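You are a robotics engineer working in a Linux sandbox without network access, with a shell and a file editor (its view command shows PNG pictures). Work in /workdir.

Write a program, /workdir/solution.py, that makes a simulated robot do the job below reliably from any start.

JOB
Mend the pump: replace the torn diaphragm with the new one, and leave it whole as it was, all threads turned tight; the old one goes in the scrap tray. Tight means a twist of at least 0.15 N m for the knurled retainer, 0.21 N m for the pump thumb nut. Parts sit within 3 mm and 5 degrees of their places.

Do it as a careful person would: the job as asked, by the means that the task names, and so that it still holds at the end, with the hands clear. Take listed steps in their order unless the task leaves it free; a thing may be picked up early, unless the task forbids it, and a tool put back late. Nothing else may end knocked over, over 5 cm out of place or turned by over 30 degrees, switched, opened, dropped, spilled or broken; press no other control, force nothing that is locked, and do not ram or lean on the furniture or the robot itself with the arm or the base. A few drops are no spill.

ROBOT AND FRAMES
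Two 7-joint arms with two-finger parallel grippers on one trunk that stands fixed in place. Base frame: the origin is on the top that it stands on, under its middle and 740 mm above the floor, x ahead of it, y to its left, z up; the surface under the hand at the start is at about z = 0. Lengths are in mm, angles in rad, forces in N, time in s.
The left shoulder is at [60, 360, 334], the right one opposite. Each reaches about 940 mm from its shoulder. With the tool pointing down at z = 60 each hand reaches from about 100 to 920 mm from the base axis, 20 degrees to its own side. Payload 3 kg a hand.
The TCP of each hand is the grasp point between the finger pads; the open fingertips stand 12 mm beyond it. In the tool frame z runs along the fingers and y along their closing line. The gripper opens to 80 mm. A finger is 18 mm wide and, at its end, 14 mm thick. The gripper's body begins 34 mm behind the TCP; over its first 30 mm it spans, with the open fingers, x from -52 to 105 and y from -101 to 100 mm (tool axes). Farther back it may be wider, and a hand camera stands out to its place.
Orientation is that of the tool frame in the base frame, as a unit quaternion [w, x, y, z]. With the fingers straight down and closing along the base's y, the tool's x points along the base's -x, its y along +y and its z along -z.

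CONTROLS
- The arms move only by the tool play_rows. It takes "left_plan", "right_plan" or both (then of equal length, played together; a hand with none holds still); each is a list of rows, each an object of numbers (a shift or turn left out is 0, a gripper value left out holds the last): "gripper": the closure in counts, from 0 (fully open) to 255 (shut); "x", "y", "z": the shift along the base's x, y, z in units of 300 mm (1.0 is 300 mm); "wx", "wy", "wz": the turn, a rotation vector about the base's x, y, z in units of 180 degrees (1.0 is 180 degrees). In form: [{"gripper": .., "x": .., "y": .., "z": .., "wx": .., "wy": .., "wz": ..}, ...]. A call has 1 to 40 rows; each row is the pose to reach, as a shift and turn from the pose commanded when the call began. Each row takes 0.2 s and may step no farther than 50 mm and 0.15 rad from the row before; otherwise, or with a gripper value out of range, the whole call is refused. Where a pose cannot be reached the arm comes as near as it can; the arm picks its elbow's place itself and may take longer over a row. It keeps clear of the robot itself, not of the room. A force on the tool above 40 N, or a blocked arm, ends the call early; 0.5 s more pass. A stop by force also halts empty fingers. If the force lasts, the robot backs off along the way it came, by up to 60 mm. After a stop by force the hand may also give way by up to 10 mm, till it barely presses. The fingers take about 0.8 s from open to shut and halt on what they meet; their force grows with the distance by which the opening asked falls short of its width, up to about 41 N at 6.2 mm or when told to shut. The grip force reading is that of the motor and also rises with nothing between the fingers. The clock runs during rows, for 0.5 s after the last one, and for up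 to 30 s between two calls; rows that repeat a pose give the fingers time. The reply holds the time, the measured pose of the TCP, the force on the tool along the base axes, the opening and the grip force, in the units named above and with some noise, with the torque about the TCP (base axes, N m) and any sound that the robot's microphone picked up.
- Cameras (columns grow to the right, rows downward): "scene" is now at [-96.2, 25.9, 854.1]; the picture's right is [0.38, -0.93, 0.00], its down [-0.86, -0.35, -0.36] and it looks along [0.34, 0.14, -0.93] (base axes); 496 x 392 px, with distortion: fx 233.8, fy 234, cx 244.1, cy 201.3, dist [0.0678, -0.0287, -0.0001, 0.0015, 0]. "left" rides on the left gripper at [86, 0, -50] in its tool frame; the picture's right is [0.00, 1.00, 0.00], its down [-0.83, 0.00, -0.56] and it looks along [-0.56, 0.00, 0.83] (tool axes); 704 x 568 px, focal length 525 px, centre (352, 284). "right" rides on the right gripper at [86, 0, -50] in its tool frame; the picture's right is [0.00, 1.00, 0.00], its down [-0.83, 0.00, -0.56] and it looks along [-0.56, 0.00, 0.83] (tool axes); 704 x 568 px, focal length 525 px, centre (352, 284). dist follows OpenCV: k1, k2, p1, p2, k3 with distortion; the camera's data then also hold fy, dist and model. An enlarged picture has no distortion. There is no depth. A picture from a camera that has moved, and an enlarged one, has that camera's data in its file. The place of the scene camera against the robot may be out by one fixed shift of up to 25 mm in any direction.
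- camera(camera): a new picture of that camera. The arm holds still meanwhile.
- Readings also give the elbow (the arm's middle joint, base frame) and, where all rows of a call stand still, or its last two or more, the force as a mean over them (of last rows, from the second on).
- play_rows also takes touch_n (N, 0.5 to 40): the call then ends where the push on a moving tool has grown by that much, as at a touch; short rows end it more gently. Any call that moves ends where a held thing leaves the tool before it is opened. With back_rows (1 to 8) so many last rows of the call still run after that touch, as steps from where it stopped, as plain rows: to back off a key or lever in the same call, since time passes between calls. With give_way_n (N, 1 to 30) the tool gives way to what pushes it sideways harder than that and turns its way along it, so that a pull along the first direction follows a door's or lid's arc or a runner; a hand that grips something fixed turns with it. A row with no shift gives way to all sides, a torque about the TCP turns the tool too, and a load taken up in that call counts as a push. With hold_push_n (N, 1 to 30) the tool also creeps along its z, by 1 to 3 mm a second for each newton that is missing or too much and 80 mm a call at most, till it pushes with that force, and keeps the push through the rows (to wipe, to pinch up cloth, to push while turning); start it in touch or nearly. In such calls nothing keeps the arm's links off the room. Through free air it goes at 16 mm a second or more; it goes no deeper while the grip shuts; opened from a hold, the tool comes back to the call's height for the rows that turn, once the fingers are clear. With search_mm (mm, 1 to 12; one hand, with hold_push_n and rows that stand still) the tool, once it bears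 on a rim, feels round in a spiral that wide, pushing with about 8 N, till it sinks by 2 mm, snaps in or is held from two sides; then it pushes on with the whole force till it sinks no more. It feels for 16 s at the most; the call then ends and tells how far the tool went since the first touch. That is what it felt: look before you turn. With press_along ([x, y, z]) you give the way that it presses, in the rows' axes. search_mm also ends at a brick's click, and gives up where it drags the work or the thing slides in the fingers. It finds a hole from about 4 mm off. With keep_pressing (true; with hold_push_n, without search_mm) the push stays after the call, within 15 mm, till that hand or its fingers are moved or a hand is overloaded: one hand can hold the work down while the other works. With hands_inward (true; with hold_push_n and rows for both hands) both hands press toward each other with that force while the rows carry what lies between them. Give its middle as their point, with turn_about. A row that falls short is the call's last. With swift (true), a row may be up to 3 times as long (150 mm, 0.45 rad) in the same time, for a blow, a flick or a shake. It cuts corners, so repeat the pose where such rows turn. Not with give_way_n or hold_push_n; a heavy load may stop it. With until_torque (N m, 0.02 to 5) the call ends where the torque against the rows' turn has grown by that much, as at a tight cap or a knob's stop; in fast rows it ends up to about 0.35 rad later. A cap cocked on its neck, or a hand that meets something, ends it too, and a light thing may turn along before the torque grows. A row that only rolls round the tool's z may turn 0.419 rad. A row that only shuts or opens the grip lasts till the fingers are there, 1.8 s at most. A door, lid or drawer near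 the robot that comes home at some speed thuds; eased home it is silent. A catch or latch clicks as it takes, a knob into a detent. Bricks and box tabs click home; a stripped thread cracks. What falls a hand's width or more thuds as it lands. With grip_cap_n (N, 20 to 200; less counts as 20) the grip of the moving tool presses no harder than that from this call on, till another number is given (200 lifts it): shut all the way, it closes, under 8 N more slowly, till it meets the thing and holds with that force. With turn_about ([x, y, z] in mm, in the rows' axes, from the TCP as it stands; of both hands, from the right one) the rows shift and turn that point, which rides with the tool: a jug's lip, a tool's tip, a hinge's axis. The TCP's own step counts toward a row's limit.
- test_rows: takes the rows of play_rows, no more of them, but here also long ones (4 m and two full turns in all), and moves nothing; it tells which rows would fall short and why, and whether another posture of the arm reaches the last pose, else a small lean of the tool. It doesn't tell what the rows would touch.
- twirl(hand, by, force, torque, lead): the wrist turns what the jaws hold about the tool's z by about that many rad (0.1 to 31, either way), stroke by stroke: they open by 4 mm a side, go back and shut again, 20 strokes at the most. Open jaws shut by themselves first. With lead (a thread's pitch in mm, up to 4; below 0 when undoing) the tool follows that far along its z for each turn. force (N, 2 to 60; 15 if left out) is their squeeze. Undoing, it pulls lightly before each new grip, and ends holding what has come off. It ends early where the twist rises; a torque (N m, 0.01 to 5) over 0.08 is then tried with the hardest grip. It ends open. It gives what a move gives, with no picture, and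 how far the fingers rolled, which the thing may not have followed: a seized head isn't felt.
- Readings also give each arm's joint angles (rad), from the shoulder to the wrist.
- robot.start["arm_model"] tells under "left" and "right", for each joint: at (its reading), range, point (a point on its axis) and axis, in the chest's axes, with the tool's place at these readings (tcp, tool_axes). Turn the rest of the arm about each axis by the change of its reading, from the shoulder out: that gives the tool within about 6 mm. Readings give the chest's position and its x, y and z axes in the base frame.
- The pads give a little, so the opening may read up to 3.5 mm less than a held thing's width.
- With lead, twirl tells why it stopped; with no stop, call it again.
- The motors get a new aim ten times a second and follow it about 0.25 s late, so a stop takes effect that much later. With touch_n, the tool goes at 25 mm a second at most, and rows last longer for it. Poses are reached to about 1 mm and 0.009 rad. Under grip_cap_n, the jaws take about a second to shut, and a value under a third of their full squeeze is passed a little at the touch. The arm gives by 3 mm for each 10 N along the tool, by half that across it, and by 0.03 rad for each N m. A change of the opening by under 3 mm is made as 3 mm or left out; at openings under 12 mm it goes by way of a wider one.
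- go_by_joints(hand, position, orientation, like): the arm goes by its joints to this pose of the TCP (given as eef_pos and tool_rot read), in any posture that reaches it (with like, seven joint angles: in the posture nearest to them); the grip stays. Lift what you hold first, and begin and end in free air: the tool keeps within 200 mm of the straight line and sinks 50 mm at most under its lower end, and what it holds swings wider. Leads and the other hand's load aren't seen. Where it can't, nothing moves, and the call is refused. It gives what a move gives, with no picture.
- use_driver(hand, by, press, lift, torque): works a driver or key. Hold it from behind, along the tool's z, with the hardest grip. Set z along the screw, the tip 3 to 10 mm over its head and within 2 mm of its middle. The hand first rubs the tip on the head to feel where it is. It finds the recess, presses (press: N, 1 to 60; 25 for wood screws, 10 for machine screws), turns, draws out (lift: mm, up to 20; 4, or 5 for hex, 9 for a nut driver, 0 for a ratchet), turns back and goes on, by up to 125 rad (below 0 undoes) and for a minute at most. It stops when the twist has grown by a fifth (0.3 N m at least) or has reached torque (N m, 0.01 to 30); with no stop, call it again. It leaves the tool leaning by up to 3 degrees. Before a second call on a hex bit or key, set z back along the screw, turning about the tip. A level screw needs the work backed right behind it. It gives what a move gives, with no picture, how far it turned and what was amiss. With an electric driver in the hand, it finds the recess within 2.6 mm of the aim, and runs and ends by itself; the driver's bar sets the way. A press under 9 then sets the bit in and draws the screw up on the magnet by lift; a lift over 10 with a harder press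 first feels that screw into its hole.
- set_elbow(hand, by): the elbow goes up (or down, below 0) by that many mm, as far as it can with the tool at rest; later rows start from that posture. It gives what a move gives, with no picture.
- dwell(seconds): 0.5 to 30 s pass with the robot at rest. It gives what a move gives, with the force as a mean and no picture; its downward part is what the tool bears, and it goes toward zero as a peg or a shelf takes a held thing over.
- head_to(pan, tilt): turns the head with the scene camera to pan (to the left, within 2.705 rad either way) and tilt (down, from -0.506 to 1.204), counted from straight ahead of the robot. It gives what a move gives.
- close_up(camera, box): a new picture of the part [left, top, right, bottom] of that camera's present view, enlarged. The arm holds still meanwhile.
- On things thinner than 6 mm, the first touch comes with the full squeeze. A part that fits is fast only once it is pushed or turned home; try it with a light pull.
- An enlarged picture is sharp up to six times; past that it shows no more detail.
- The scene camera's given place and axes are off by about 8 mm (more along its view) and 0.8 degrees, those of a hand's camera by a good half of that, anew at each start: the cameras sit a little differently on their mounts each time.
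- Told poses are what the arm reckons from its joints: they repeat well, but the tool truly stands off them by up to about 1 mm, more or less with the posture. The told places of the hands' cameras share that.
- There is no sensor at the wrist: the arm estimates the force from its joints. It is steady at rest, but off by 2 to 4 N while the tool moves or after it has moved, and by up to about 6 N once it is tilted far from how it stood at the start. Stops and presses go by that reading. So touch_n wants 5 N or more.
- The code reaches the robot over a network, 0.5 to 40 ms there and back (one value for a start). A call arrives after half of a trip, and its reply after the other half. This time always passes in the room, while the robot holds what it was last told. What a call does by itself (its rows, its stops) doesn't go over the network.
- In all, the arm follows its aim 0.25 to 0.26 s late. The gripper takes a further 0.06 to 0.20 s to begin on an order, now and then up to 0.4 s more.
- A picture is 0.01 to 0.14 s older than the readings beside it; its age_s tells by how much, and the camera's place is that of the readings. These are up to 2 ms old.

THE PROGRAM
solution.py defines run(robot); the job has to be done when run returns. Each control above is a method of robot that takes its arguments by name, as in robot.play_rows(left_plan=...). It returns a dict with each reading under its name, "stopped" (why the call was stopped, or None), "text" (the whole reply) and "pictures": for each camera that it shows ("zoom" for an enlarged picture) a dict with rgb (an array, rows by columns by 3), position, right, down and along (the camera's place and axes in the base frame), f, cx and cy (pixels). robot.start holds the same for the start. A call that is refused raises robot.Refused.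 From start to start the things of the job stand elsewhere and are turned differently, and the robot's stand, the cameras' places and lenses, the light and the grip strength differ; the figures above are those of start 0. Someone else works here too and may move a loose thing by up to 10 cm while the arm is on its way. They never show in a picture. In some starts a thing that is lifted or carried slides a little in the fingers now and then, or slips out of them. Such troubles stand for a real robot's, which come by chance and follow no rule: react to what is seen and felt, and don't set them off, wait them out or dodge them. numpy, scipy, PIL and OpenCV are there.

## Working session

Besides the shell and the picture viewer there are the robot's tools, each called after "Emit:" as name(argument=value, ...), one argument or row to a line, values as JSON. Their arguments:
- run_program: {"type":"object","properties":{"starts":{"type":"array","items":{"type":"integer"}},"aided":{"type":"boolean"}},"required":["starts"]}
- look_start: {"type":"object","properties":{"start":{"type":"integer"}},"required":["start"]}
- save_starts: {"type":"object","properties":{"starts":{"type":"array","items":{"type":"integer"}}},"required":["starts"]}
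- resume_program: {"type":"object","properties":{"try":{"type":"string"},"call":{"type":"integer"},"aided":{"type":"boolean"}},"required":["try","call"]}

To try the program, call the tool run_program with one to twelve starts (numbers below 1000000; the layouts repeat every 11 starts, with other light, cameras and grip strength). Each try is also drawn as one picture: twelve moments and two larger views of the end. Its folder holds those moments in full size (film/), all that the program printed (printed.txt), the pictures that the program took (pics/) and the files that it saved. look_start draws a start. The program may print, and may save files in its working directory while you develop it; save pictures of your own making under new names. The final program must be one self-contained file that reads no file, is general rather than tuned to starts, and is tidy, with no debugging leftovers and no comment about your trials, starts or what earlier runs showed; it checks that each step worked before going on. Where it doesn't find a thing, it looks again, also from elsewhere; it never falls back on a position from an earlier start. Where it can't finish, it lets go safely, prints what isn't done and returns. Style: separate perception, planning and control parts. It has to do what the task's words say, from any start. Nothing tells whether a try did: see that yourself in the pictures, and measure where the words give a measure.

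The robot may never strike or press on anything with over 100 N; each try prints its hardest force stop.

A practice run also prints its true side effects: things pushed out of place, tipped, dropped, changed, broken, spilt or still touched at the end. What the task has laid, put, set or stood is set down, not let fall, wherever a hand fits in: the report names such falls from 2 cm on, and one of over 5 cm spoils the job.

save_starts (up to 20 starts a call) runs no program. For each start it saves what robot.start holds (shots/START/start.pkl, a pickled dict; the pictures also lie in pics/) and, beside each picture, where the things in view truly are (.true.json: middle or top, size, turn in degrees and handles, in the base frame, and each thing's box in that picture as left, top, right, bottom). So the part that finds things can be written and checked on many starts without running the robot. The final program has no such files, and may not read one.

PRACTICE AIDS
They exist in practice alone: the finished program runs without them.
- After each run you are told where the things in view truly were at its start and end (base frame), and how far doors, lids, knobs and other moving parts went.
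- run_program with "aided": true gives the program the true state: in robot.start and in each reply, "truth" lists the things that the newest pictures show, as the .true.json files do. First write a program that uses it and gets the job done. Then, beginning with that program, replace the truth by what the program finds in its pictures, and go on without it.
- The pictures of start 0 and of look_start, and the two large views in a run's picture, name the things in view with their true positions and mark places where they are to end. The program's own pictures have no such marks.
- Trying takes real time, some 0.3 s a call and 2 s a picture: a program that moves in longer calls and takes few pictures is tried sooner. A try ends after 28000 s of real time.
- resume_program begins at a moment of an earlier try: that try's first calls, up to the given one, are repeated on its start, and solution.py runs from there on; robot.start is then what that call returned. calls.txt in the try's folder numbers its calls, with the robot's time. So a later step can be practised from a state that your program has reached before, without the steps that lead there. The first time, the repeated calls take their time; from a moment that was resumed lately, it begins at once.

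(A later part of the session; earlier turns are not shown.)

```bash
cd /workdir; cat src/e_control.py
```

```text
# --------------------------------------------------------------------------------------------
# Control
# --------------------------------------------------------------------------------------------

class Arm:
    """An arm with its hand and camera.

    `pose` is the hand's pose as measured, `aim` as commanded; `hold` is the pose of the `held`
    part in the hand's frame.
    """
    TOOL = frame(rotation=(np.pi, 0, 0))
    SQUEEZE = 8.0
    MIDDLE_ROLL = -0.785
    PLAIN = np.array([0.6, -0.1, 0, 2.0, 0, 1.24, MIDDLE_ROLL])
    STRETCHED = np.array([-0.9, -0.25, 0, 2.77, 0, 0.62, 0])
    FOLDED = np.array([-1.45, 0.2, 0.7, 2.63, 2.72, -0.38, 0.5])

    def __init__(self, robot, side):
        self.robot, self.side, self.base = robot, side, BASES[side]
        self.model, self.chest = robot.start["arm_model"][side], robot.start["chest position"]
        self.eye = Eye()
        self.held = self.hold = None
        self.sign = 1 if side == "right" else -1
        self.folding, self.opening_asked = 0.0, 80.0
        self._read(robot.start)
        self.aim = self.pose

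    def _read(self, reply):
        tool = Rotation.from_quat(np.roll(reply[f"{self.side}_tool_rot"], -1))
        self.pose = frame(reply[f"{self.side}_eef_pos"], tool.as_rotvec()) @ self.TOOL
        self.opening = reply[f"{self.side}_opening"]
        self.twist = reply[f"{self.side}_torque"][2]
        _, _, self.swivel, _, self.wring, _, self.roll = reply[f"{self.side}_joint angles"]

    def _order(self, control, **arguments):
        """Call a control that moves the arm; gives why it ended early, or None."""
        try:
            reply = control(**arguments)
        except self.robot.Refused as refusal:
            raise Unreachable(f"the robot refused: {refusal}") from refusal
        self._read(reply)
        return reply["stopped"] or ("out of reach" if "out of reach" in reply["text"] else None)

    def _rows(self, steps):
        rows, row, turn = [], {}, np.zeros(3)
        for step in steps:
            if np.isscalar(step):
                self.opening_asked = step
                row = dict(row, gripper=float(np.clip(255 * (1 - step / 80), 0, 255)))
            else:
                shift, turn = step[:3, 3] - self.aim[:3, 3], turn_between(self.aim, step, near=turn)
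                row = dict(zip(("x", "y", "z", "wx", "wy", "wz"),
                               np.r_[shift / 300, turn / np.pi].tolist()))
            rows.append(row)
        return {f"{self.side}_plan": rows}

    def _check_hold(self):
        if self.held and self.opening < self.opening_asked + self.SQUEEZE / 2:
            part, self.held = self.held, None
            part.pose = level(place_of(self.pose), 0, yaw_of(self.pose @ self.hold))
            raise Trouble(f"the {part.name} slipped out of the fingers")

    def look(self):
        picture = self.robot.camera(camera=self.side)["pictures"][self.side]
        return View(picture, self.eye, self.pose, self.opening)

    def play(self, steps, **options):
        """Play steps, each a pose or an opening; tells whether a stop asked for ended them."""
        end = ([self.aim] + [step for step in steps if not np.isscalar(step)])[-1]
        stop = self._order(self.robot.play_rows, **self._rows(steps), **options)
        if stop:
            end = at_height(end, self.pose[2, 3]) if "row's line" in stop else self.pose
        self.aim = end
        self._check_hold()
        if stop and "asked" not in stop:
            raise Trouble(f"the {self.side} arm did not get there: {stop}")
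        return bool(stop)

    def path_through(self, poses, step=45.0, turn_step=0.14):
        """Small steps from the aim on through some poses, turning the way that the wrist can."""
        path, start, spare = [], self.aim, self.sign * (self.roll - self.MIDDLE_ROLL)
        for end in poses:
            spare += wrapped(bearing(place_of(end) - self.base) - bearing(place_of(start) - self.base))
            turn = wrapped(yaw_of(end) - yaw_of(start), spare)
            spare -= turn
            shift, lean = end[:3, 3] - start[:3, 3], lean_of(start)
            tip = lean_of(end) - lean
            stride = step if end[2, 3] > TRAVEL - 1 else min(step, 20.0)
            count = int(np.ceil(max(np.linalg.norm(shift) / stride, 1e-6,
                                    (abs(turn) + np.linalg.norm(tip)) / turn_step)))
            path += [turned(frame(start[:3, 3] + k * shift, lean + k * tip), yaw_of(start) + k * turn)
                     for k in np.arange(1, count + 1) / count]
            start = end
        return path

    def reaches(self, poses):
        rows = self._rows(self.path_through(poses, 120.0, 0.6))
        try:
            return "every row is in reach" in self.robot.test_rows(**rows)["text"]
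        except self.robot.Refused:
            return False

    def move(self, poses, step=45.0):
        path = self.path_through(poses, step) + [poses[-1]]
        for first in range(0, len(path), 21):
            self.play(path[first:first + 21])

    def settle(self):
        """In free air, take a share of what is between aim and pose for an error of the aim."""
        error = inverse(self.aim) @ self.pose
        self.aim = self.aim @ frame(0.25 * error[:3, 3], turn_between(np.eye(4), error) * (0.25, 0.25, 0.6))

    def _yields(self, by):
        """Push down or pull up lightly; tells whether the hand went along."""
        start = self.pose[2, 3]
        self.play([at_height(self.aim, start + by)])
        return (self.pose[2, 3] - start) / by > 0.5

    def pulls_free(self):
        return self._yields(3.0)

    def lower(self, goal, touch=7.0):
        """Go down gently, as far as to a pose at the most; tells whether something bears the hand."""
        while self.aim[2, 3] > goal[2, 3] + 0.01:
            if self.play(self.path_through([goal], 2.0)[:40], touch_n=touch) and not self._yields(-2.0):
                return True
        return self.pose[2, 3] - self.aim[2, 3] > 1.5

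    def rub(self, radius):
        """Circle and twist a little, so that a part that bears on a pin's tip finds its way on."""
        centre = self.aim
        self.play([shifted(centre, (x, y, 0)) for x, y in circle(radius, corners=8)[np.r_[0:8, 0]]]
                  + [turned(centre, turn) for turn in (0.015, 0.015, -0.015, -0.015, 0)])

    def descend(self, grip, gently=30.0, spare=1.5):
        """Bring the open fingers round a thing, feeling the last part of the way.

        They may end `spare` mm short.
        """
        self.move([hovering(grip, gently)])
        if self.lower(grip, touch=9.0):
            if self.pose[2, 3] > grip[2, 3] + spare:
                raise Trouble("the fingers met something on their way down")
            self.play([at_height(self.aim, self.pose[2, 3] + 0.5)])

    def expect_width(self, least, most=None):
        if not least - 2.5 < self.opening < (most or least) + 2.5:
            raise Trouble(f"the fingers shut to {self.opening:.0f} mm, not {least:.0f} mm")

    def grasp(self, least, most=None):
        self.play([least - self.SQUEEZE])
        self.expect_width(least, most)

    def is_square_to(self, part):
        return abs(self.pose[:3, 1] @ part.pose[:3, 2]) < 0.1

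    def take(self, part):
        """Note that the fingers hold a part; they have drawn it to the middle between them."""
        hold = inverse(self.pose) @ part.pose
        if self.is_square_to(part):
            lean = pitch_of(hold) if tilt_of(hold) > 0.04 else 0.0
            backward = part.period > 0 and hold[0, 0] < 0
            hold = turned(frame(hold[:3, 3] * (1, 0, 1), (0, lean, 0)), np.pi * backward)
        self.held, self.hold = part, hold

    def release(self, opening):
        self.held = None
        self.play([at_height(self.aim, self.pose[2, 3]), opening])

    def roll_by(self, angle):
        self.play([turned(self.aim, share * angle) for share in np.r_[np.linspace(0, 1, 16), 1]])

    def raise_elbow(self, by):
        self._order(self.robot.set_elbow, hand=self.side, by=by)

    def pose_at(self, joints):
        """The hand's pose at some joint angles."""
        model, pose = self.model, frame(self.chest)
        for point, axis, angle in zip(model["point"], model["axis"], joints - model["at"]):
            pose = pose @ frame(point, np.multiply(axis, angle)) @ frame(np.negative(point))
        axes = Rotation.from_matrix(np.transpose(model["tool_axes"]))
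        return pose @ frame(model["tcp"], axes.as_rotvec()) @ self.TOOL

    def take_posture(self, joints):
        tool = self.pose_at(joints) @ self.TOOL
        turn = np.roll(Rotation.from_matrix(tool[:3, :3]).as_quat(), 1)
        stop = self._order(self.robot.go_by_joints, hand=self.side, like=joints.tolist(),
                           position=tool[:3, 3].tolist(), orientation=turn.tolist())
        self.aim = self.pose
        self._check_hold()
        if stop:
            raise Trouble(f"the {self.side} arm did not change its posture: {stop}")

    def straighten(self):
        """Bring back an elbow that has wandered to one side."""
        if not self.held and 0.35 < abs(self.swivel) < 1.5:
            self.raise_elbow(150)

    def unwind(self):
        """Get out of a contorted posture, high over the table."""
        if abs(self.swivel) > 1.6 or abs(self.wring) > 1.9:
            joints = self.PLAIN * (self.sign, 1, 1, 1, 1, 1, 1)
            plain = self.pose_at(joints)
            up = at_height(self.aim, plain[2, 3])
            way = next(filter(self.reaches, ([up, plain], [up], [at_height(up, OVERHEAD - 20)])), None)
            if way:
                self.move(way)
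                with suppress(Unreachable):
                    self.take_posture(joints)

    def fold(self, shares):
        """Go by shares of the way to a posture with the wrist turned over, for things close by."""
        for self.folding in shares:
            self.take_posture(self.STRETCHED + self.folding * (self.FOLDED - self.STRETCHED))


class Spanner:
    """Turns a part on its thread, stroke by stroke, with the hand of an arm."""

    def __init__(self, arm, part, seat):
        self.arm, self.part, self.thread, self.seat = arm, part, part.thread, seat

    def _grip(self, turn):
        """The hand's pose on the part as it now stands, turned from where doing up begins."""
        rise = self.thread.pitch * np.clip(self.thread.length - self.thread.turns, 0, self.thread.length)
        height = max(self.part.lowest, self.seat[2, 3] + rise + self.part.grip)
        return at_height(turned(self.seat, turn), height)

    def _roll(self, start, by, lead=True, step=0.38):
        count = int(np.ceil(abs(by) / step + 1e-6))
        rise = lead * self.thread.pitch / (2 * np.pi)
        return [raised(turned(start, turn), rise * turn) for turn in by * np.arange(1, count + 1) / count]

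    def _reach_round(self, grip):
        """Steps that let go of the part and bring the open fingers to another grip."""
        arm = self.arm
        turn = wrapped(yaw_of(grip) - yaw_of(arm.aim))
        start = turned(grip, -turn)
        return ([at_height(arm.aim, arm.pose[2, 3]), self.part.width + 10, start]
                + self._roll(start, turn, lead=False) + [grip])

    def _follow(self, stroke):
        """Correct the seat by how the arm has given way in a stroke; the pump may creep."""
        x, y, _ = carry(inverse(self.arm.aim), self.arm.pose[:3, 3])
        error = self.arm.aim[:3, :2] @ ((x - y * np.sin(stroke)) / (1 - np.cos(stroke)), y)
        self.seat = shifted(self.seat, 0.4 * error)

    def _stroke(self, start, by, step=0.38, **limit):
        """Take a new grip and turn the part; gives how far the hand turned."""
        arm, grip = self.arm, self._grip(start)
        steps = self._reach_round(grip) + [self.part.width - arm.SQUEEZE]
        if limit:
            arm.play(steps)
            steps = []
        if not arm.play(steps + self._roll(grip, by, step=step), **limit) and abs(by) > 1:
            self._follow(by)
        arm.expect_width(self.part.width)
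        self.thread.turns = float(np.clip(self.thread.turns - by / (2 * np.pi), 0, self.thread.length))
        return angle_between(grip, arm.pose)

    def undo(self):
        """Unscrew the part; the hand ends holding it, just off the thread."""
        thread = self.thread
        for _ in range(int((thread.turns + 4) * 2 * np.pi / thread.sweep)):
            self._stroke(-thread.sweep, thread.sweep)
            if thread.turns < 1.2 and self.arm.pulls_free():
                thread.turns = 0.0
                return
        raise Trouble(f"the {self.part.name} does not come off")

    def start(self, entry):
        """Set the held part on the tip of its thread and turn it; tells whether it has taken."""
        arm, thread = self.arm, self.thread
        arm.move([raised(entry, 12)])
        if not arm.lower(raised(entry, -7)):
            raise Trouble(f"the {self.part.name} did not meet its thread")
        arm.rub(1.3)
        arm.lower(raised(entry, -7))
        arm.play(self._roll(arm.aim, -thread.sweep))
        if arm.pulls_free():
            arm.move([raised(arm.aim, 9)])
            return False
        thread.turns = thread.sweep / (2 * np.pi)
        return True

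    def do_up(self):
        """Screw the part down till three strokes running stop at once, on more than the twist asked.

        The wrist springs back from such a stop, so a last stroke runs on till the fingers slip.
        """
        thread, start, stops = self.thread, 0.75 - self.thread.sweep / 2, 0
        while thread.turns < thread.length - 1:
            self._stroke(0, -thread.sweep)
        for margin in np.linspace(0.14, 0.02, 25):
            turn = self._stroke(start, -1.5, until_torque=thread.torque + margin)
            stops = stops + 1 if turn < 0.5 else 0
            if stops == 3:
                self._stroke(start, -0.8, step=0.15)
                return self.arm.release(self.part.width + 10)
        raise Trouble(f"the {self.part.name} does not get tight")


def slip_on(arm, entry):
    """Lower the held part over the tips of its pins; tells whether it went."""
    arm.move([raised(entry, 12)])
    if arm.lower(raised(entry, -4)):
        arm.rub(1.0)
        if arm.lower(raised(entry, -4)):
            arm.move([raised(entry, 14)])
            return False
    return True


def wheel_pump(arm, pump, moves):
    """Lift the pump's end by the motor, which the fingers hold, and move it like a barrow."""
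    path = wheeling_path(pump.pose, moves)
    hands = [raised(pose @ Pump.MOTOR_GRIP, 12) for pose in path]
    try:
        arm.move(hands[:1], 4.0)
        arm.move(hands[1:])
        arm.expect_width(Pump.MOTOR_WIDTH)
    finally:
        arm.move([at_height(arm.aim, Pump.MOTOR_GRIP[2, 3])], 4.0)
        arm.release(80)
        pump.pose = at_height(arm.aim @ inverse(Pump.MOTOR_GRIP), 0)
```

```bash
cd /workdir; cat src/d_plan.py; cat dev/wrap.py dev/x_turn.py dev/x_drop.py
```

```text
# --------------------------------------------------------------------------------------------
# Planning
# --------------------------------------------------------------------------------------------

BASES = {"left": np.array([60.0, 360.0]), "right": np.array([60.0, -360.0])}
TRAVEL = 185.0      # a hand at this height, and what it holds, passes over the pump
OVERHEAD = 335.0    # and at this one over everything
HOVER = 80.0        # from so far above, the camera looks straight at what is then gripped
PLAY = 14.0         # how much wider than a part the fingers open
WHEELING_LAG = 2.5  # by so much the pump falls short of a run
LEANS = (-0.85, 0.48)  # so far a hand on the table may lean from its camera, and toward it
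ALL_TURNS = np.pi / 8 * np.arange(-7, 9)
MAST_CLEARANCE = 85.0
ROBOT_ZONE = 170.0  # behind this x stand only the arms and the mast, which the robot itself avoids
CAMERA, CAMERA_AXIS = np.array([86.0, 0.0, 50.0]), np.array([-0.561, 0.0, -0.828])
FOREARM = np.array([(-60.0, 130.0, -30.0)])  # where it bulges, from the wrist, with x away from the base
PALM = Shape([Solid(box(-22, 22, -101, 101), 34, 150), Solid(box(-52, -22, -15, 15), 46, 150),
              Solid(box(70, 105, -25, 25), 45, 150)])


def finger_points(opening):
    return np.array([(x, side * (opening / 2 + y), z) for x in (-9, 9) for side in (1, -1)
                     for y, z in ((0, -FINGERTIP), (7, -FINGERTIP), (14, -FINGERTIP), (20, 10))])


def palm_points():
    """Points on the outside of a hand's body, of its box and camera, and of the wrist."""
    body = [(x, y, 34) for x in (-22, 22) for y in np.linspace(-101, 101, 9)]
    mounted = [(x, y, 45) for x in (-52, 70, 105) for y in (-25, 25)]
    return np.vstack([body, mounted] + [lifted(circle(52, corners=8), z) for z in (150, 240, 320)])


def hand_points(opening):
    return np.vstack([finger_points(opening), palm_points()])


def carry_all(poses, points):
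    poses = np.asarray(poses)
    return np.einsum("nij,mj->nmi", poses[:, :3, :3], points) + poses[:, None, :3, 3]


def shortfall(have, want):
    return np.maximum(0.0, np.subtract(want, have)) ** 2


def floor_gap(floor, points, taper=0.0):
    """The least gap to unknown things; with a `taper` they are taken to narrow from a hand's width up."""
    gaps = floor.gaps(points) + taper * np.maximum(points[..., 2] - 100, 0)
    return np.where(points[..., 0] > ROBOT_ZONE, gaps, np.inf).min(-1)


def table_gap(pose, opening):
    """How far a hand may still sink before it is too near the table."""
    return min(carry(pose, finger_points(opening))[:, 2].min() - 0.6, carry(pose, palm_points())[:, 2].min() - 5)


def nearness(gap):
    return 4 * shortfall(gap, 10) + 200 * shortfall(gap, 4)


def crowding(floor, things, points):
    """For each set of points, a cost for coming near unknown ground or the things."""
    return shortfall(floor_gap(floor, points), 20) + sum(nearness(thing.gaps(points).min(-1)) for thing in things)


def hovering(grip, height=HOVER):
    return grip @ frame((0, 0, height))


def grip_on_pump(pump, part):
    seat = pump.seat_of(part)
    return at_height(seat, max(part.lowest, seat[2, 3] + part.grip))


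def grip_by_end(plate, pose):
    """The pose of a hand that lies level and holds a plate, at this pose, by its hind end."""
    return pose @ leaning(level((-37, 0), plate.shape.top / 2, np.pi), np.pi / 2)


def looking_at(place, reach, yaw=np.pi, lean=0.595):
    """The hand's pose that aims its camera at a place; at the usual lean, from straight above."""
    return leaning(level(place, 0, yaw), -lean) @ frame(-CAMERA - reach * CAMERA_AXIS)


def with_room(floor, poses):
    return [pose for pose in poses if floor.gaps(carry(pose, hand_points(80))).min() > 10]


def plan_lookouts(floor, place):
    """Poses from which to look for a thing: aimed at a place, then round about it."""
    return with_room(floor, [looking_at(place + offset, 445, yaw, lean)
                             for yaw, lean in ((np.pi, 0.595), (-1.8, 0.45), (np.pi, 0.0), (1.2, 0.2))
                             for offset in ((0, 0), (130, 60), (60, -140), (-90, 0))])


def plan_close_looks(floor, pump, base, point):
    """Poses from which to see a point from several sides, the near ones first."""
    facing = bearing(base - point[:2])
    sides = ((0, 0.595), (1.3, 0.1), (-1.3, 0.1), (0, 0.1), (2.3, 0.1), (-2.3, 0.1), (1.3, 0.595), (-1.3, 0.595))
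    poses = [raised(looking_at(point, reach, facing + turn, lean), point[2])
             for reach in (290, 445) for turn, lean in sides]
    return with_room(floor, [pose for pose in poses if pump.shows(point, carry(pose, CAMERA))])


def beside_base(base, azimuth, radius, z, lean=0.0):
    """A hand's pose by its bearing and distance from a base, with the camera on the far side."""
    return leaning(level(base + radius * heading(azimuth), z, azimuth), lean)


def plan_close_grip(base, part):
    """For a part close by a base: poses from which to see it, and the one in which to grip it."""
    azimuth, radius = bearing(place_of(part.pose) - base), distance(place_of(part.pose), base)
    lean, z = np.clip((230 - radius) / 400, 0, 0.2), part.pose[2, 3]
    outlook = beside_base(base, azimuth, radius + 55, 75, lean / 2)
    views = [turned(outlook, 0.4), turned(outlook, -0.4),
             beside_base(base, azimuth, radius + 15, 52, lean)]
    return views, beside_base(base, azimuth, radius, max(z + 5, FINGERTIP + 0.6 + 5 * lean), lean)


def wheeled(pose, turn, run):
    """Where the pump stands after a turn about its tail and a run along its length."""
    return turned(pose @ frame(Pump.TAIL), turn) @ frame((run, 0, 0) - Pump.TAIL)


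def wheeling_path(pose, moves, turn_step=0.05, run_step=10.0):
    """The pump's poses along some moves, each of them a turn or a run."""
    path = [pose]
    for turn, run in moves:
        count = int(np.ceil(max(abs(turn) / turn_step, abs(run) / run_step)))
        path += [wheeled(path[-1], turn * k / count, run * k / count) for k in range(1, count + 1)]
    return path


def cost_of_wheeling(floor, tray, pose, moves):
    """A cost for how near the pump and the hand on it come to other things on their way."""
    path = wheeling_path(pose, moves, 0.1, 25.0)
    corners, hands = (carry_all(path, points) for points in
                      (Pump.SOLE, carry(Pump.MOTOR_GRIP, hand_points(80))))
    return np.max(crowding(floor, [tray], corners) + crowding(floor, [tray], hands)
                  + 2 * shortfall(tray.gaps(corners).min(1), 20))


def plan_way_out(floor, tray, home):
    """Moves that bring the pump to where the right hand has room to turn on its nuts."""
    swing = lifted(circle(108, corners=24), TRAVEL)

    def cost_of_place(turn, run):
        pose = wheeled(home, turn, run)
        nuts = carry(pose, [(STUD_X, 0, 0), (-STUD_X, 0, 0)])
        return (shortfall(np.linalg.norm(nuts[:, :2] - BASES["left"], axis=1).min(), 252)
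                + shortfall(np.linalg.norm(nuts, axis=1).min(), 238)
                + 1e4 * shortfall(0.5, abs(wrapped(yaw_of(pose) + 1.35)))
                + 0.1 * crowding(floor, [], (nuts[:, None] + swing).reshape(-1, 3))
                + 10 * abs(turn) + 0.1 * run + 30 * bool(turn or run))

    places = sorted((cost_of_place(turn, run), turn, run)
                    for turn in 0.05 * np.arange(-30, 31) for run in range(0, 300, 6))
    least, moves = np.inf, []
    for cost, turn, run in places:
        if cost >= least:
            break
        cost += cost_of_wheeling(floor, tray, home, [(turn, 0), (0, run)])
        if cost < least:
            least, moves = cost, [move for move in ((turn, 0), (0, run)) if any(move)]
    return moves


def plan_way_back(floor, tray, pose, home):
    """Moves that bring the pump to its home: make room if need be, aim it, run it, turn it straight."""
    def way_after(first):
        start = wheeled(pose, 0, first)
        way = carry(inverse(start), carry(home, Pump.TAIL))[:2] - Pump.TAIL[:2]
        aim = wrapped(bearing(way), period=np.pi) if abs(way[1]) > 1.0 else 0.0
        run = way @ heading(aim)
        return [(0, first), (aim, 0), (0, run + np.clip(run, -WHEELING_LAG, WHEELING_LAG)),
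                (wrapped(yaw_of(home) - yaw_of(pose) - aim), 0)]

    def cost(moves):
        return cost_of_wheeling(floor, tray, pose, moves) + 2000 * moves[1][0] ** 2 + 2 * abs(moves[0][1])

    return min(map(way_after, range(-80, 45, 5)), key=cost)


def plan_spot(floor, things, part, shape):
    """A pose on the table with room for a shape, and for the hand that lays the part there."""
    spots = np.array([level((x, y), 0, yaw) for x in range(280, 700, 8) for y in range(-230, 0, 10)
                      for yaw in (-1.57, -1.87, -1.27)
                      if 345 < distance((x, y), BASES["right"]) < 700])
    hand = hand_points(part.width + PLAY) + (0, 0, max(part.grip, FINGERTIP))
    body = np.vstack([shape.points[::10], shape.face[::2] * (0.7, 0.3, 0)]) * (1, 1, 0)
    cost = crowding(floor, things, carry_all(spots, np.vstack([hand, body])))
    return spots[np.argmin(cost + 0.5 * spots[:, 0, 3] + 20 * np.abs(spots[:, 0, 0]))]


def assess(floor, things, poses, opening):
    """For each pose that a hand comes down to, the least gap to anything, and a cost for coming near."""
    hands = carry_all(poses, np.vstack([hand_points(opening), palm_points() + (0, 0, HOVER)]))
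    edges = np.vstack([carry(thing.pose, thing.shape.points[::5]) for thing in things])
    known = [thing.gaps(hands).min(1) for thing in things] + [PALM.gaps(carry_all(inverse(poses), edges)).min(1)]
    unknown, mast = floor_gap(floor, hands, 0.5), np.linalg.norm(hands[..., :2], axis=2).min(1)
    return np.min(known + [unknown], 0), (sum(map(nearness, known)) + shortfall(mast, MAST_CLEARANCE)
                                          + shortfall(floor_gap(floor, hands), 20) + 200 * shortfall(unknown, 0))


def awkwardness(floor, base, pose):
    """A cost for a pose in which the arm is cramped or twisted, or its forearm lacks room."""
    outward = bearing(place_of(pose) - base)
    wrist, beyond = carry(pose, [(0, 0, 210), (0, 0, 600)])
    forearm = carry(level(wrist, wrist[2], outward), FOREARM)
    roll = wrapped(yaw_of(pose) - outward - np.sign(base[1]) * 2.35)
    return (shortfall(distance(wrist[:2], base), 310) + 4 * shortfall((beyond[:2] - base) @ heading(outward), 310)
            + 500 * shortfall(2.0, abs(roll)) + 4 * shortfall(floor_gap(floor, forearm), 40))


def rank_poses(floor, things, base, poses, opening, liking):
    """A hand's poses in the order to try them, without those that lack room which others have."""
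    gaps, costs = assess(floor, things, poses, opening)
    order = np.argsort(costs + liking + [awkwardness(floor, base, pose) for pose in poses])
    return [poses[index] for index in order if gaps[index] > min(gaps.max(), 0) - 4]


def possible_grips(part):
    """The hand's poses round a part, each with a cost for the work that is left to do after it.

    The fingers close across the part's axis.  For a part that is astray the hand may also lean
    about their closing line; as a last resort it takes a small part from above as that lies.
    """
    half, flat = part.shape.top / 2, abs(part.pose[2, 2])
    turns = (0, np.pi) if part.period or flat < 0.8 else ALL_TURNS
    slides = (0, -16, 16, -33, 33) if part.period and part.astray else (0,)
    leans = np.pi / 30 * np.arange(1, 4 if part.period else 31) if part.astray else []
    for turn, slide in product(turns, slides):
        middle = part.pose @ level((slide, 0), half, turn)
        cost = (600 if part.period else 20) * abs(turn) + 40 * abs(slide)
        yield hovering(middle, part.grip - half), cost
        for lean in np.r_[leans, np.negative(leans)]:
            left_over = abs(lean - np.clip(lean, *LEANS))
            yield (raised(leaning(middle, lean), flat * (part.grip - half)),
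                   cost + 400 + 300 * abs(lean) + 3000 * left_over)
    if part.thread and flat < 0.95:
        for turn in ALL_TURNS:
            yield level(part.middle, part.middle[2], turn), 5000


def plan_grips(floor, things, base, part):
    """The hand's poses in which to grip a part that lies about, the best first."""
    opening, poses, liking = part.width + PLAY, [], []
    for pose, cost in possible_grips(part):
        rise = max(0.0, -table_gap(pose, opening))
        if tilt_of(pose) < -LEANS[0] and rise < 8:
            poses.append(raised(pose, rise))
            liking.append(cost + 600 * tilt_of(pose) ** 2 + 30 * rise ** 2)
    return poses and rank_poses(floor, things, base, poses, opening, liking)


def pushing_poses(part, angle):
    """The poses of a shut hand behind a part, to push it toward an angle, each with a cost."""
    edges = carry(part.pose, part.shape.points)
    back = ((edges - part.middle)[:, :2] @ heading(angle)).min() - 19
    for aside, turn, lean, z in product((0, 13, -13) if part.period else (0, 4, -4), (np.pi / 2, -np.pi / 2),
                                        (0, 0.2, -0.2, 0.4, -0.4, -0.6), (0.7, 7)):
        pose = leaning(level(part.middle, 0, angle) @ level((back, aside), 0, turn), lean)
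        pose = raised(pose, z - carry(pose, finger_points(0))[:, 2].min())
        if z < edges[:, 2].max() - 3 and table_gap(pose, 0) > 0:
            yield pose, 20 * abs(aside) + 500 * abs(lean) + 10 * z


def plan_pushes(floor, things, base, part):
    """Ways to shove a part to where it is easier to grip, the best first: the hand's pose and shift."""
    def hindrance(shift):
        grips = [level(part.middle + shift, max(part.grip, FINGERTIP), yaw + turn)
                 for turn in ((0, np.pi) if part.period else ALL_TURNS)]
        return min(assess(floor, things, grips, part.width + PLAY)[1]
                   + [awkwardness(floor, base, grip) for grip in grips])

    yaw = yaw_of((part if part.period else things[0]).pose)
    core, worth, pushes = carry(part.pose, part.shape.core), hindrance(0) / 2 - 200, []
    for angle, run in product(yaw + ALL_TURNS[3::4] if part.period else yaw + ALL_TURNS[1::2], (50, 100, 150)):
        way = np.outer(np.linspace(0, run, 5), (*heading(angle), 0))
        left = hindrance(way[-1])
        if left < worth and all(thing.gaps(core + way[:, None]).min() > -2 for thing in things):
            for pose, cost in pushing_poses(part, angle):
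                gaps, costs = assess(floor, things, [shifted(pose, shift) for shift in way], 0)
                if gaps.min() > -2:
                    cost += left + 3 * run + costs.max() + awkwardness(floor, base, pose)
                    pushes.append((cost, pose, way[-1]))
    return [push[1:] for push in sorted(pushes, key=lambda push: push[0])]


def plan_layings(floor, things, base, part, spot, hold):
    """The hand's poses that lay a held part on a spot, as upright as the hand can hold it."""
    hand = leaning(np.eye(4), np.clip(-pitch_of(hold), *LEANS))
    x, y, _ = carry(hand @ hold, (0, 0, part.shape.top / 2))
    hand = shifted(hand, (-x, -y, -carry(hand @ hold, part.shape.points)[:, 2].min()))
    poses = [turned(spot, turn - yaw_of(hand @ hold)) @ hand for turn in ALL_TURNS]
    liking = (3000 if part.period else 20) * np.abs(ALL_TURNS)
    return rank_poses(floor, things, base, poses, part.width + PLAY, liking)


def plan_scrapping(floor, things, base, tray, hold):
    """The hand's poses that lay a held diaphragm in the tray, leaning where the arm needs it."""
    outward = bearing(place_of(tray.pose) - base)
    place = place_of(tray.pose) + 12 * heading(outward)
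    choices = [(turn, lean) for turn in np.linspace(-1.6, 1.6, 9) for lean in (0, 0.12, 0.24, 0.36)]
    poses = []
    for turn, lean in choices:
        pose = leaning(level(place, 0, outward + np.pi + turn), -lean)
        fingers, palm, rim = (carry(pose, points)[:, 2].min() for points in
                              (finger_points(60), palm_points(), carry(hold, lifted(circle(26), 0))))
        poses.append(raised(pose, max(TRAY_FLOOR + 2.5 - min(fingers, rim), tray.shape.top + 3 - palm)))
    liking = [20 * abs(turn) + 300 * lean for turn, lean in choices]
    return rank_poses(floor, things, base, poses, 60, liking)


def plan_routes(floor, path_through, start, goal):
    """Ways for a hand from one pose to another, as lists of poses, the best first."""
    if (distance(place_of(start), place_of(goal)) < 15 and start[2, 3] > goal[2, 3] - 15
            and angle_between(start, goal) < 0.2):
        return [[goal]]
    up, over = (at_height(pose, max(pose[2, 3], TRAVEL)) for pose in (start, goal))
    high_up, high_over = (at_height(pose, max(pose[2, 3], OVERHEAD)) for pose in (start, goal))
    corners = [level((x, y), TRAVEL, yaw) for x in (240, 290) for y in (-140, -90, -40, 40)
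               for yaw in (yaw_of(start), yaw_of(goal))]
    ways = [[], [high_up], [high_over], [high_up, high_over]]
    ways += [[corner] for corner in corners]
    ways += [[corner, at_height(corner, OVERHEAD)] for corner in corners if goal[2, 3] > 300]
    ways += [[at_height(corner, OVERHEAD), corner] for corner in corners if start[2, 3] > 300]
    hand = hand_points(80)

    def cost(way):
        path = np.array(path_through([up] + way + [over], 30.0, 0.3))
        path = path[path[:, 2, 3] > TRAVEL - 1]
        length = np.linalg.norm(np.diff(path[:, :3, 3], axis=0), axis=1).sum()
        return length + 2 * crowding(floor, [], carry_all(path, hand)).max()

    return [[up] + way + [over, goal] for way in sorted(ways, key=cost)]




# ---- development wrapper ----
import pickle as _pk, zlib as _z, base64 as _b, time as _time, traceback as _tb, builtins as _bi
_LOG=open('log.txt','w'); _T=[0.0]; _N=[0]; _TRUTH={}
def _log(*a): _LOG.write('%7.1f '%_T[0]+' '.join(map(str,a))+'\n'); _LOG.flush()
def print(*a): _log('PRINT',*a)
def _ps(p): return 'None' if p is None else '[%.1f %.1f %.1f] y%.1f t%.1f'%(*p[:3,3],np.degrees(yaw_of(p)),np.degrees(tilt_of(p)))
class _Robot:
    def __init__(s,r): s.r=r; s.start=r.start; s.Refused=r.Refused
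    def __getattr__(s,name):
        f=getattr(s.r,name)
        def g(**k):
            _N[0]+=1
            try: r=f(**k)
            except s.Refused as e: _log('   REFUSED',name,str(e)[:300]); raise
            _T[0]=r.get('t',_T[0])
            if _T[0]>_TMAX: raise Exception('sim time limit')
            if r.get('truth'):
                for n in {t['name'] for t in r['truth']}: _TRUTH[n]=[t for t in r['truth'] if t['name']==n]
            h=k.get('hand') or k.get('camera') or ('left' if 'left_plan' in k else 'right')
            if name=='camera': _log('   #%d camera'%_N[0],h)
            elif name=='test_rows':
                if 'every row' not in r['text']: _log('   #%d test'%_N[0],r['text'][:170].replace('\n',' '))
            else:
                q=r[h+'_tool_rot']; P=frame(r[h+'_eef_pos'],Rotation.from_quat(np.roll(q,-1)).as_rotvec())@Arm.TOOL
                extra=[l[:160] for l in r['text'].split('\n') if not l.startswith(('left_','right_','chest','t:','head pan','stopped','stops so far')) and 'joints allow' not in l]
                _log('   #%d'%_N[0],name[:4],h[0],len(k.get(h+'_plan',[])),''.join(o[0] for o in k if o in('touch_n','until_torque')),_ps(P),'F',r[h+'_ft_force'],'Tz',r[h+'_torque'][2],'w',r[h+'_opening'],
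                     (r['stopped'] or '')[:90],extra or '',r[h+'_joint angles'] if len(k.get(h+'_plan',[0]*99))>9 and not k.get('touch_n') and _JQ else '')
            return r
        return g
_JQ=True; _TMAX=2100
_NAMES={'pump':'pump body','thumb nut':'pump thumb nut','retainer':'knurled retainer','scrap tray':'pump scrap'}
def _truth(thing):
    ts=_TRUTH.get(_NAMES.get(thing.name,thing.name),[]); out=[]
    for t in ts:
        c=np.array((t.get('centre') or t.get('top'))[:2],float); y=np.radians(t['yaw'])
        if thing.name=='pump': c-=45*heading(y)
        if thing.name=='pump head': c+=10*heading(y+np.pi/2)
        out.append((distance(c,place_of(thing.pose)),'TRUTH [%.1f %.1f %s] y%.0f t%s'%(*c,t.get('foot_top_z',[0])[0],t['yaw'],t.get('tilt'))))
    return min(out)[1] if out else ''
def _wrap(cls,name,after=None):
    f=getattr(cls,name)
    def g(s,*a,**k):
        if not after: _log(name,*[x.name for x in a if hasattr(x,'name')])
        r=f(s,*a,**k)
        if after: after(s,a,r)
        return r
    setattr(cls,name,g)
for _n in('survey','wheel','recover','review_pump','locate','take_off','pick_up','shove','pick_up_close','park','scrap','fit','push_home','inspect','retighten','finish'): _wrap(Job,_n)
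for _n in('find','expect','measure'): _wrap(Job,_n,lambda s,a,r,n=_n:_log(' '+n,a[1].name,_ps(a[1].pose),_truth(a[1]),np.round(a[0].eye.mount[:3,3],1) if n!='expect' else ''))
_wrap(Job,'see_hold',lambda s,a,r:_log(' hold',_ps(a[0].hold),'->',_ps(a[0].pose@a[0].hold),_truth(a[0].held)))
_wrap(Arm,'take',lambda s,a,r:_log(' took',_ps(s.hold)))
for _n in('undo','start','do_up'): _wrap(Spanner,_n,lambda s,a,r,n=_n:_log(' '+n,r,'turns %.2f'%s.thread.turns))
_seek_near=seek_near
def seek_near(view,thing,guess,radius=12.0):
    s=_seek_near(view,thing,guess,radius); _log('   seek_near',thing.name,'None' if not s else _ps(s.pose)+' sup %.2f n %d'%(s.support,sum(m.expected for m in s.matches))); return s
_seek_fallen=seek_fallen
def seek_fallen(views,part,place,things):
    s=_seek_fallen(views,part,place,things); _log(' FALLEN',part.name,len(views),np.round(place),_ps(s.pose),'mid',np.round(carry(s.pose,(0,0,part.shape.top/2)),1),'sup %.2f'%s.support,'tint %.2f'%np.mean([v.coloured(part.colour,carry(s.pose,part.shape.core)) for v in views]),[(t.get('centre'),t.get('yaw'),t.get('tilt')) for t in _TRUTH.get(_NAMES.get(part.name,part.name),[])]); return s
_hints=hints
def hints(view,thing,guess,radius,allowed=None):
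    h=_hints(view,thing,guess,radius,allowed)
    if allowed: _log(' HINT',_ps(h[0].pose),'%.2f'%h[0].support)
    return h
class _Pickler(_pk.Pickler):
    def persistent_id(s,o):
        if isinstance(o,_Robot): return 'robot'
        if isinstance(o,type) and globals().get(o.__name__) is o: return o.__name__
def _save(job,i):
    import io; f=io.BytesIO(); m=job.floor.map; job.floor.map=np.clip(m,-120,120).round().astype(np.int8); _Pickler(f).dump(job); job.floor.map=m
    open('ck%02d_%d.bin'%(i,_N[0]),'wb').write(_z.compress(f.getvalue()))
def _load(robot,blob):
    import io
    class U(_pk.Unpickler):
        def persistent_load(s,p): return robot if p=='robot' else globals()[p]
    job=U(io.BytesIO(_z.decompress(_b.b64decode(blob)))).load(); job.floor.map=job.floor.map.astype(np.float32); return job
def run(robot):
    robot=_Robot(robot)
    if _RESUME: job=_load(robot,_RESUME[2]); _N[0]=_RESUME[1]
    else: job=Job(robot)
    steps=job.steps()
    try:
        for i,(name,step) in enumerate(steps):
            if _RESUME and i<_RESUME[0] or i in _SKIP: continue
            if i>=_UNTIL: break
            _log('STEP',i,name,'cpu %.0f'%_time.process_time())
            if i: _save(job,i)
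            step()
        else: print('The pump is mended.')
        _EXTRA(job)
    except Lost as e: print('Giving up at',i,name,e)
    except Exception: print(_tb.format_exc()); return
    if _UNTIL>50: job.finish()
    _log('END cpu %.0f'%_time.process_time())
def _EXTRA(job): pass

def _EXTRA(job):
    job.floor.map[:]=100
    job.rest(job.left)
    p=job.covers[2]; r=job.right
    Arm.expect_width=lambda s,a,b=None:None; Arm._check_hold=lambda s:None
    r.play([50.0]); r.held=p; r.hold=level((0,0),-14)
    for k,M in enumerate((Job.MEETING,level((430,-30),400,-0.81))):
        job.MEETING=M
        try: job.turn_over(p); print('turned',k)
        except (Trouble,Lost) as e: print('FAILED',k,e); r.held=p; r.hold=level((0,0),-14)

# ---- drop injection (development only) ----
_DROP=[None]; _RNG=[None]; _WATCH=[None,None]; _P=0.75; _MAXDROPS=2; _COUNT={}
_take0=Arm.take
def _take(s,part):
    _take0(s,part)
    if _RNG[0] is None: _RNG[0]=np.random.default_rng(int(abs(s.robot.start['pictures']['scene']['position'][0])*1000))
    g=_RNG[0]; _DROP[0]=None
    if g.random()<_P and _COUNT.get(id(part),0)<_MAXDROPS and _WANT(s,part):
        _DROP[0]=int(g.integers(1,7) if g.random()<0.35 else g.integers(1,26 if s.side=='right' else 60))
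def _WANT(s,part): return True
Arm.take=_take
_order0=Arm._order
def _order(s,control,**k):
    rows=k.get(s.side+'_plan')
    if control.__name__=='g' and _DROP[0] is not None and rows and s.held:
        if k.get('touch_n'): _DROP[0]=None
        elif _DROP[0]<len(rows):
            n=_DROP[0]; _DROP[0]=None; rows=(rows+[rows[-1]]*3)[:n+4]; rows=[dict(r) for r in rows]
            for r in rows[n:]: r['gripper']=255*(1-(s.held.width+5)/80)
            _COUNT[id(s.held)]=_COUNT.get(id(s.held),0)+1; _WATCH[:]=[s.held,None]
            r=rows[min(n+1,len(rows)-1)]; _log('DROP',s.held.name,np.round(s.aim[:3,3]+300*np.array([r['x'],r['y'],r['z']])))
            _order0(s,control,**{s.side+'_plan':rows}); s.opening=s.held.width-8
            return 'the held thing left the tool'
        else: _DROP[0]-=len(rows)
    return _order0(s,control,**k)
Arm._order=_order
_look0=Arm.look
def _look(s):
    v=_look0(s); p=_WATCH[0]
    if p is not None:
        t=str([(t.get('centre'),t.get('yaw'),t.get('tilt'),t.get('foot_top_z')) for t in _TRUTH.get(_NAMES.get(p.name,p.name),[])])
        if t!=_WATCH[1]: _WATCH[1]=t; _log('WATCH',p.name,t)
    return v
Arm.look=_look
_tr=Job.transfer
def _transfer(s,arm,part,deliver):
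    try: _tr(s,arm,part,deliver); _log('DONE',part.name)
    except Lost as e:
        _log('LOST',part.name,e); _DROP[0]=None
        with suppress(Trouble): s.withdraw(arm)
        s.forget(part); s.pump.assemble(s.pump.without(part))
Job.transfer=_transfer
```

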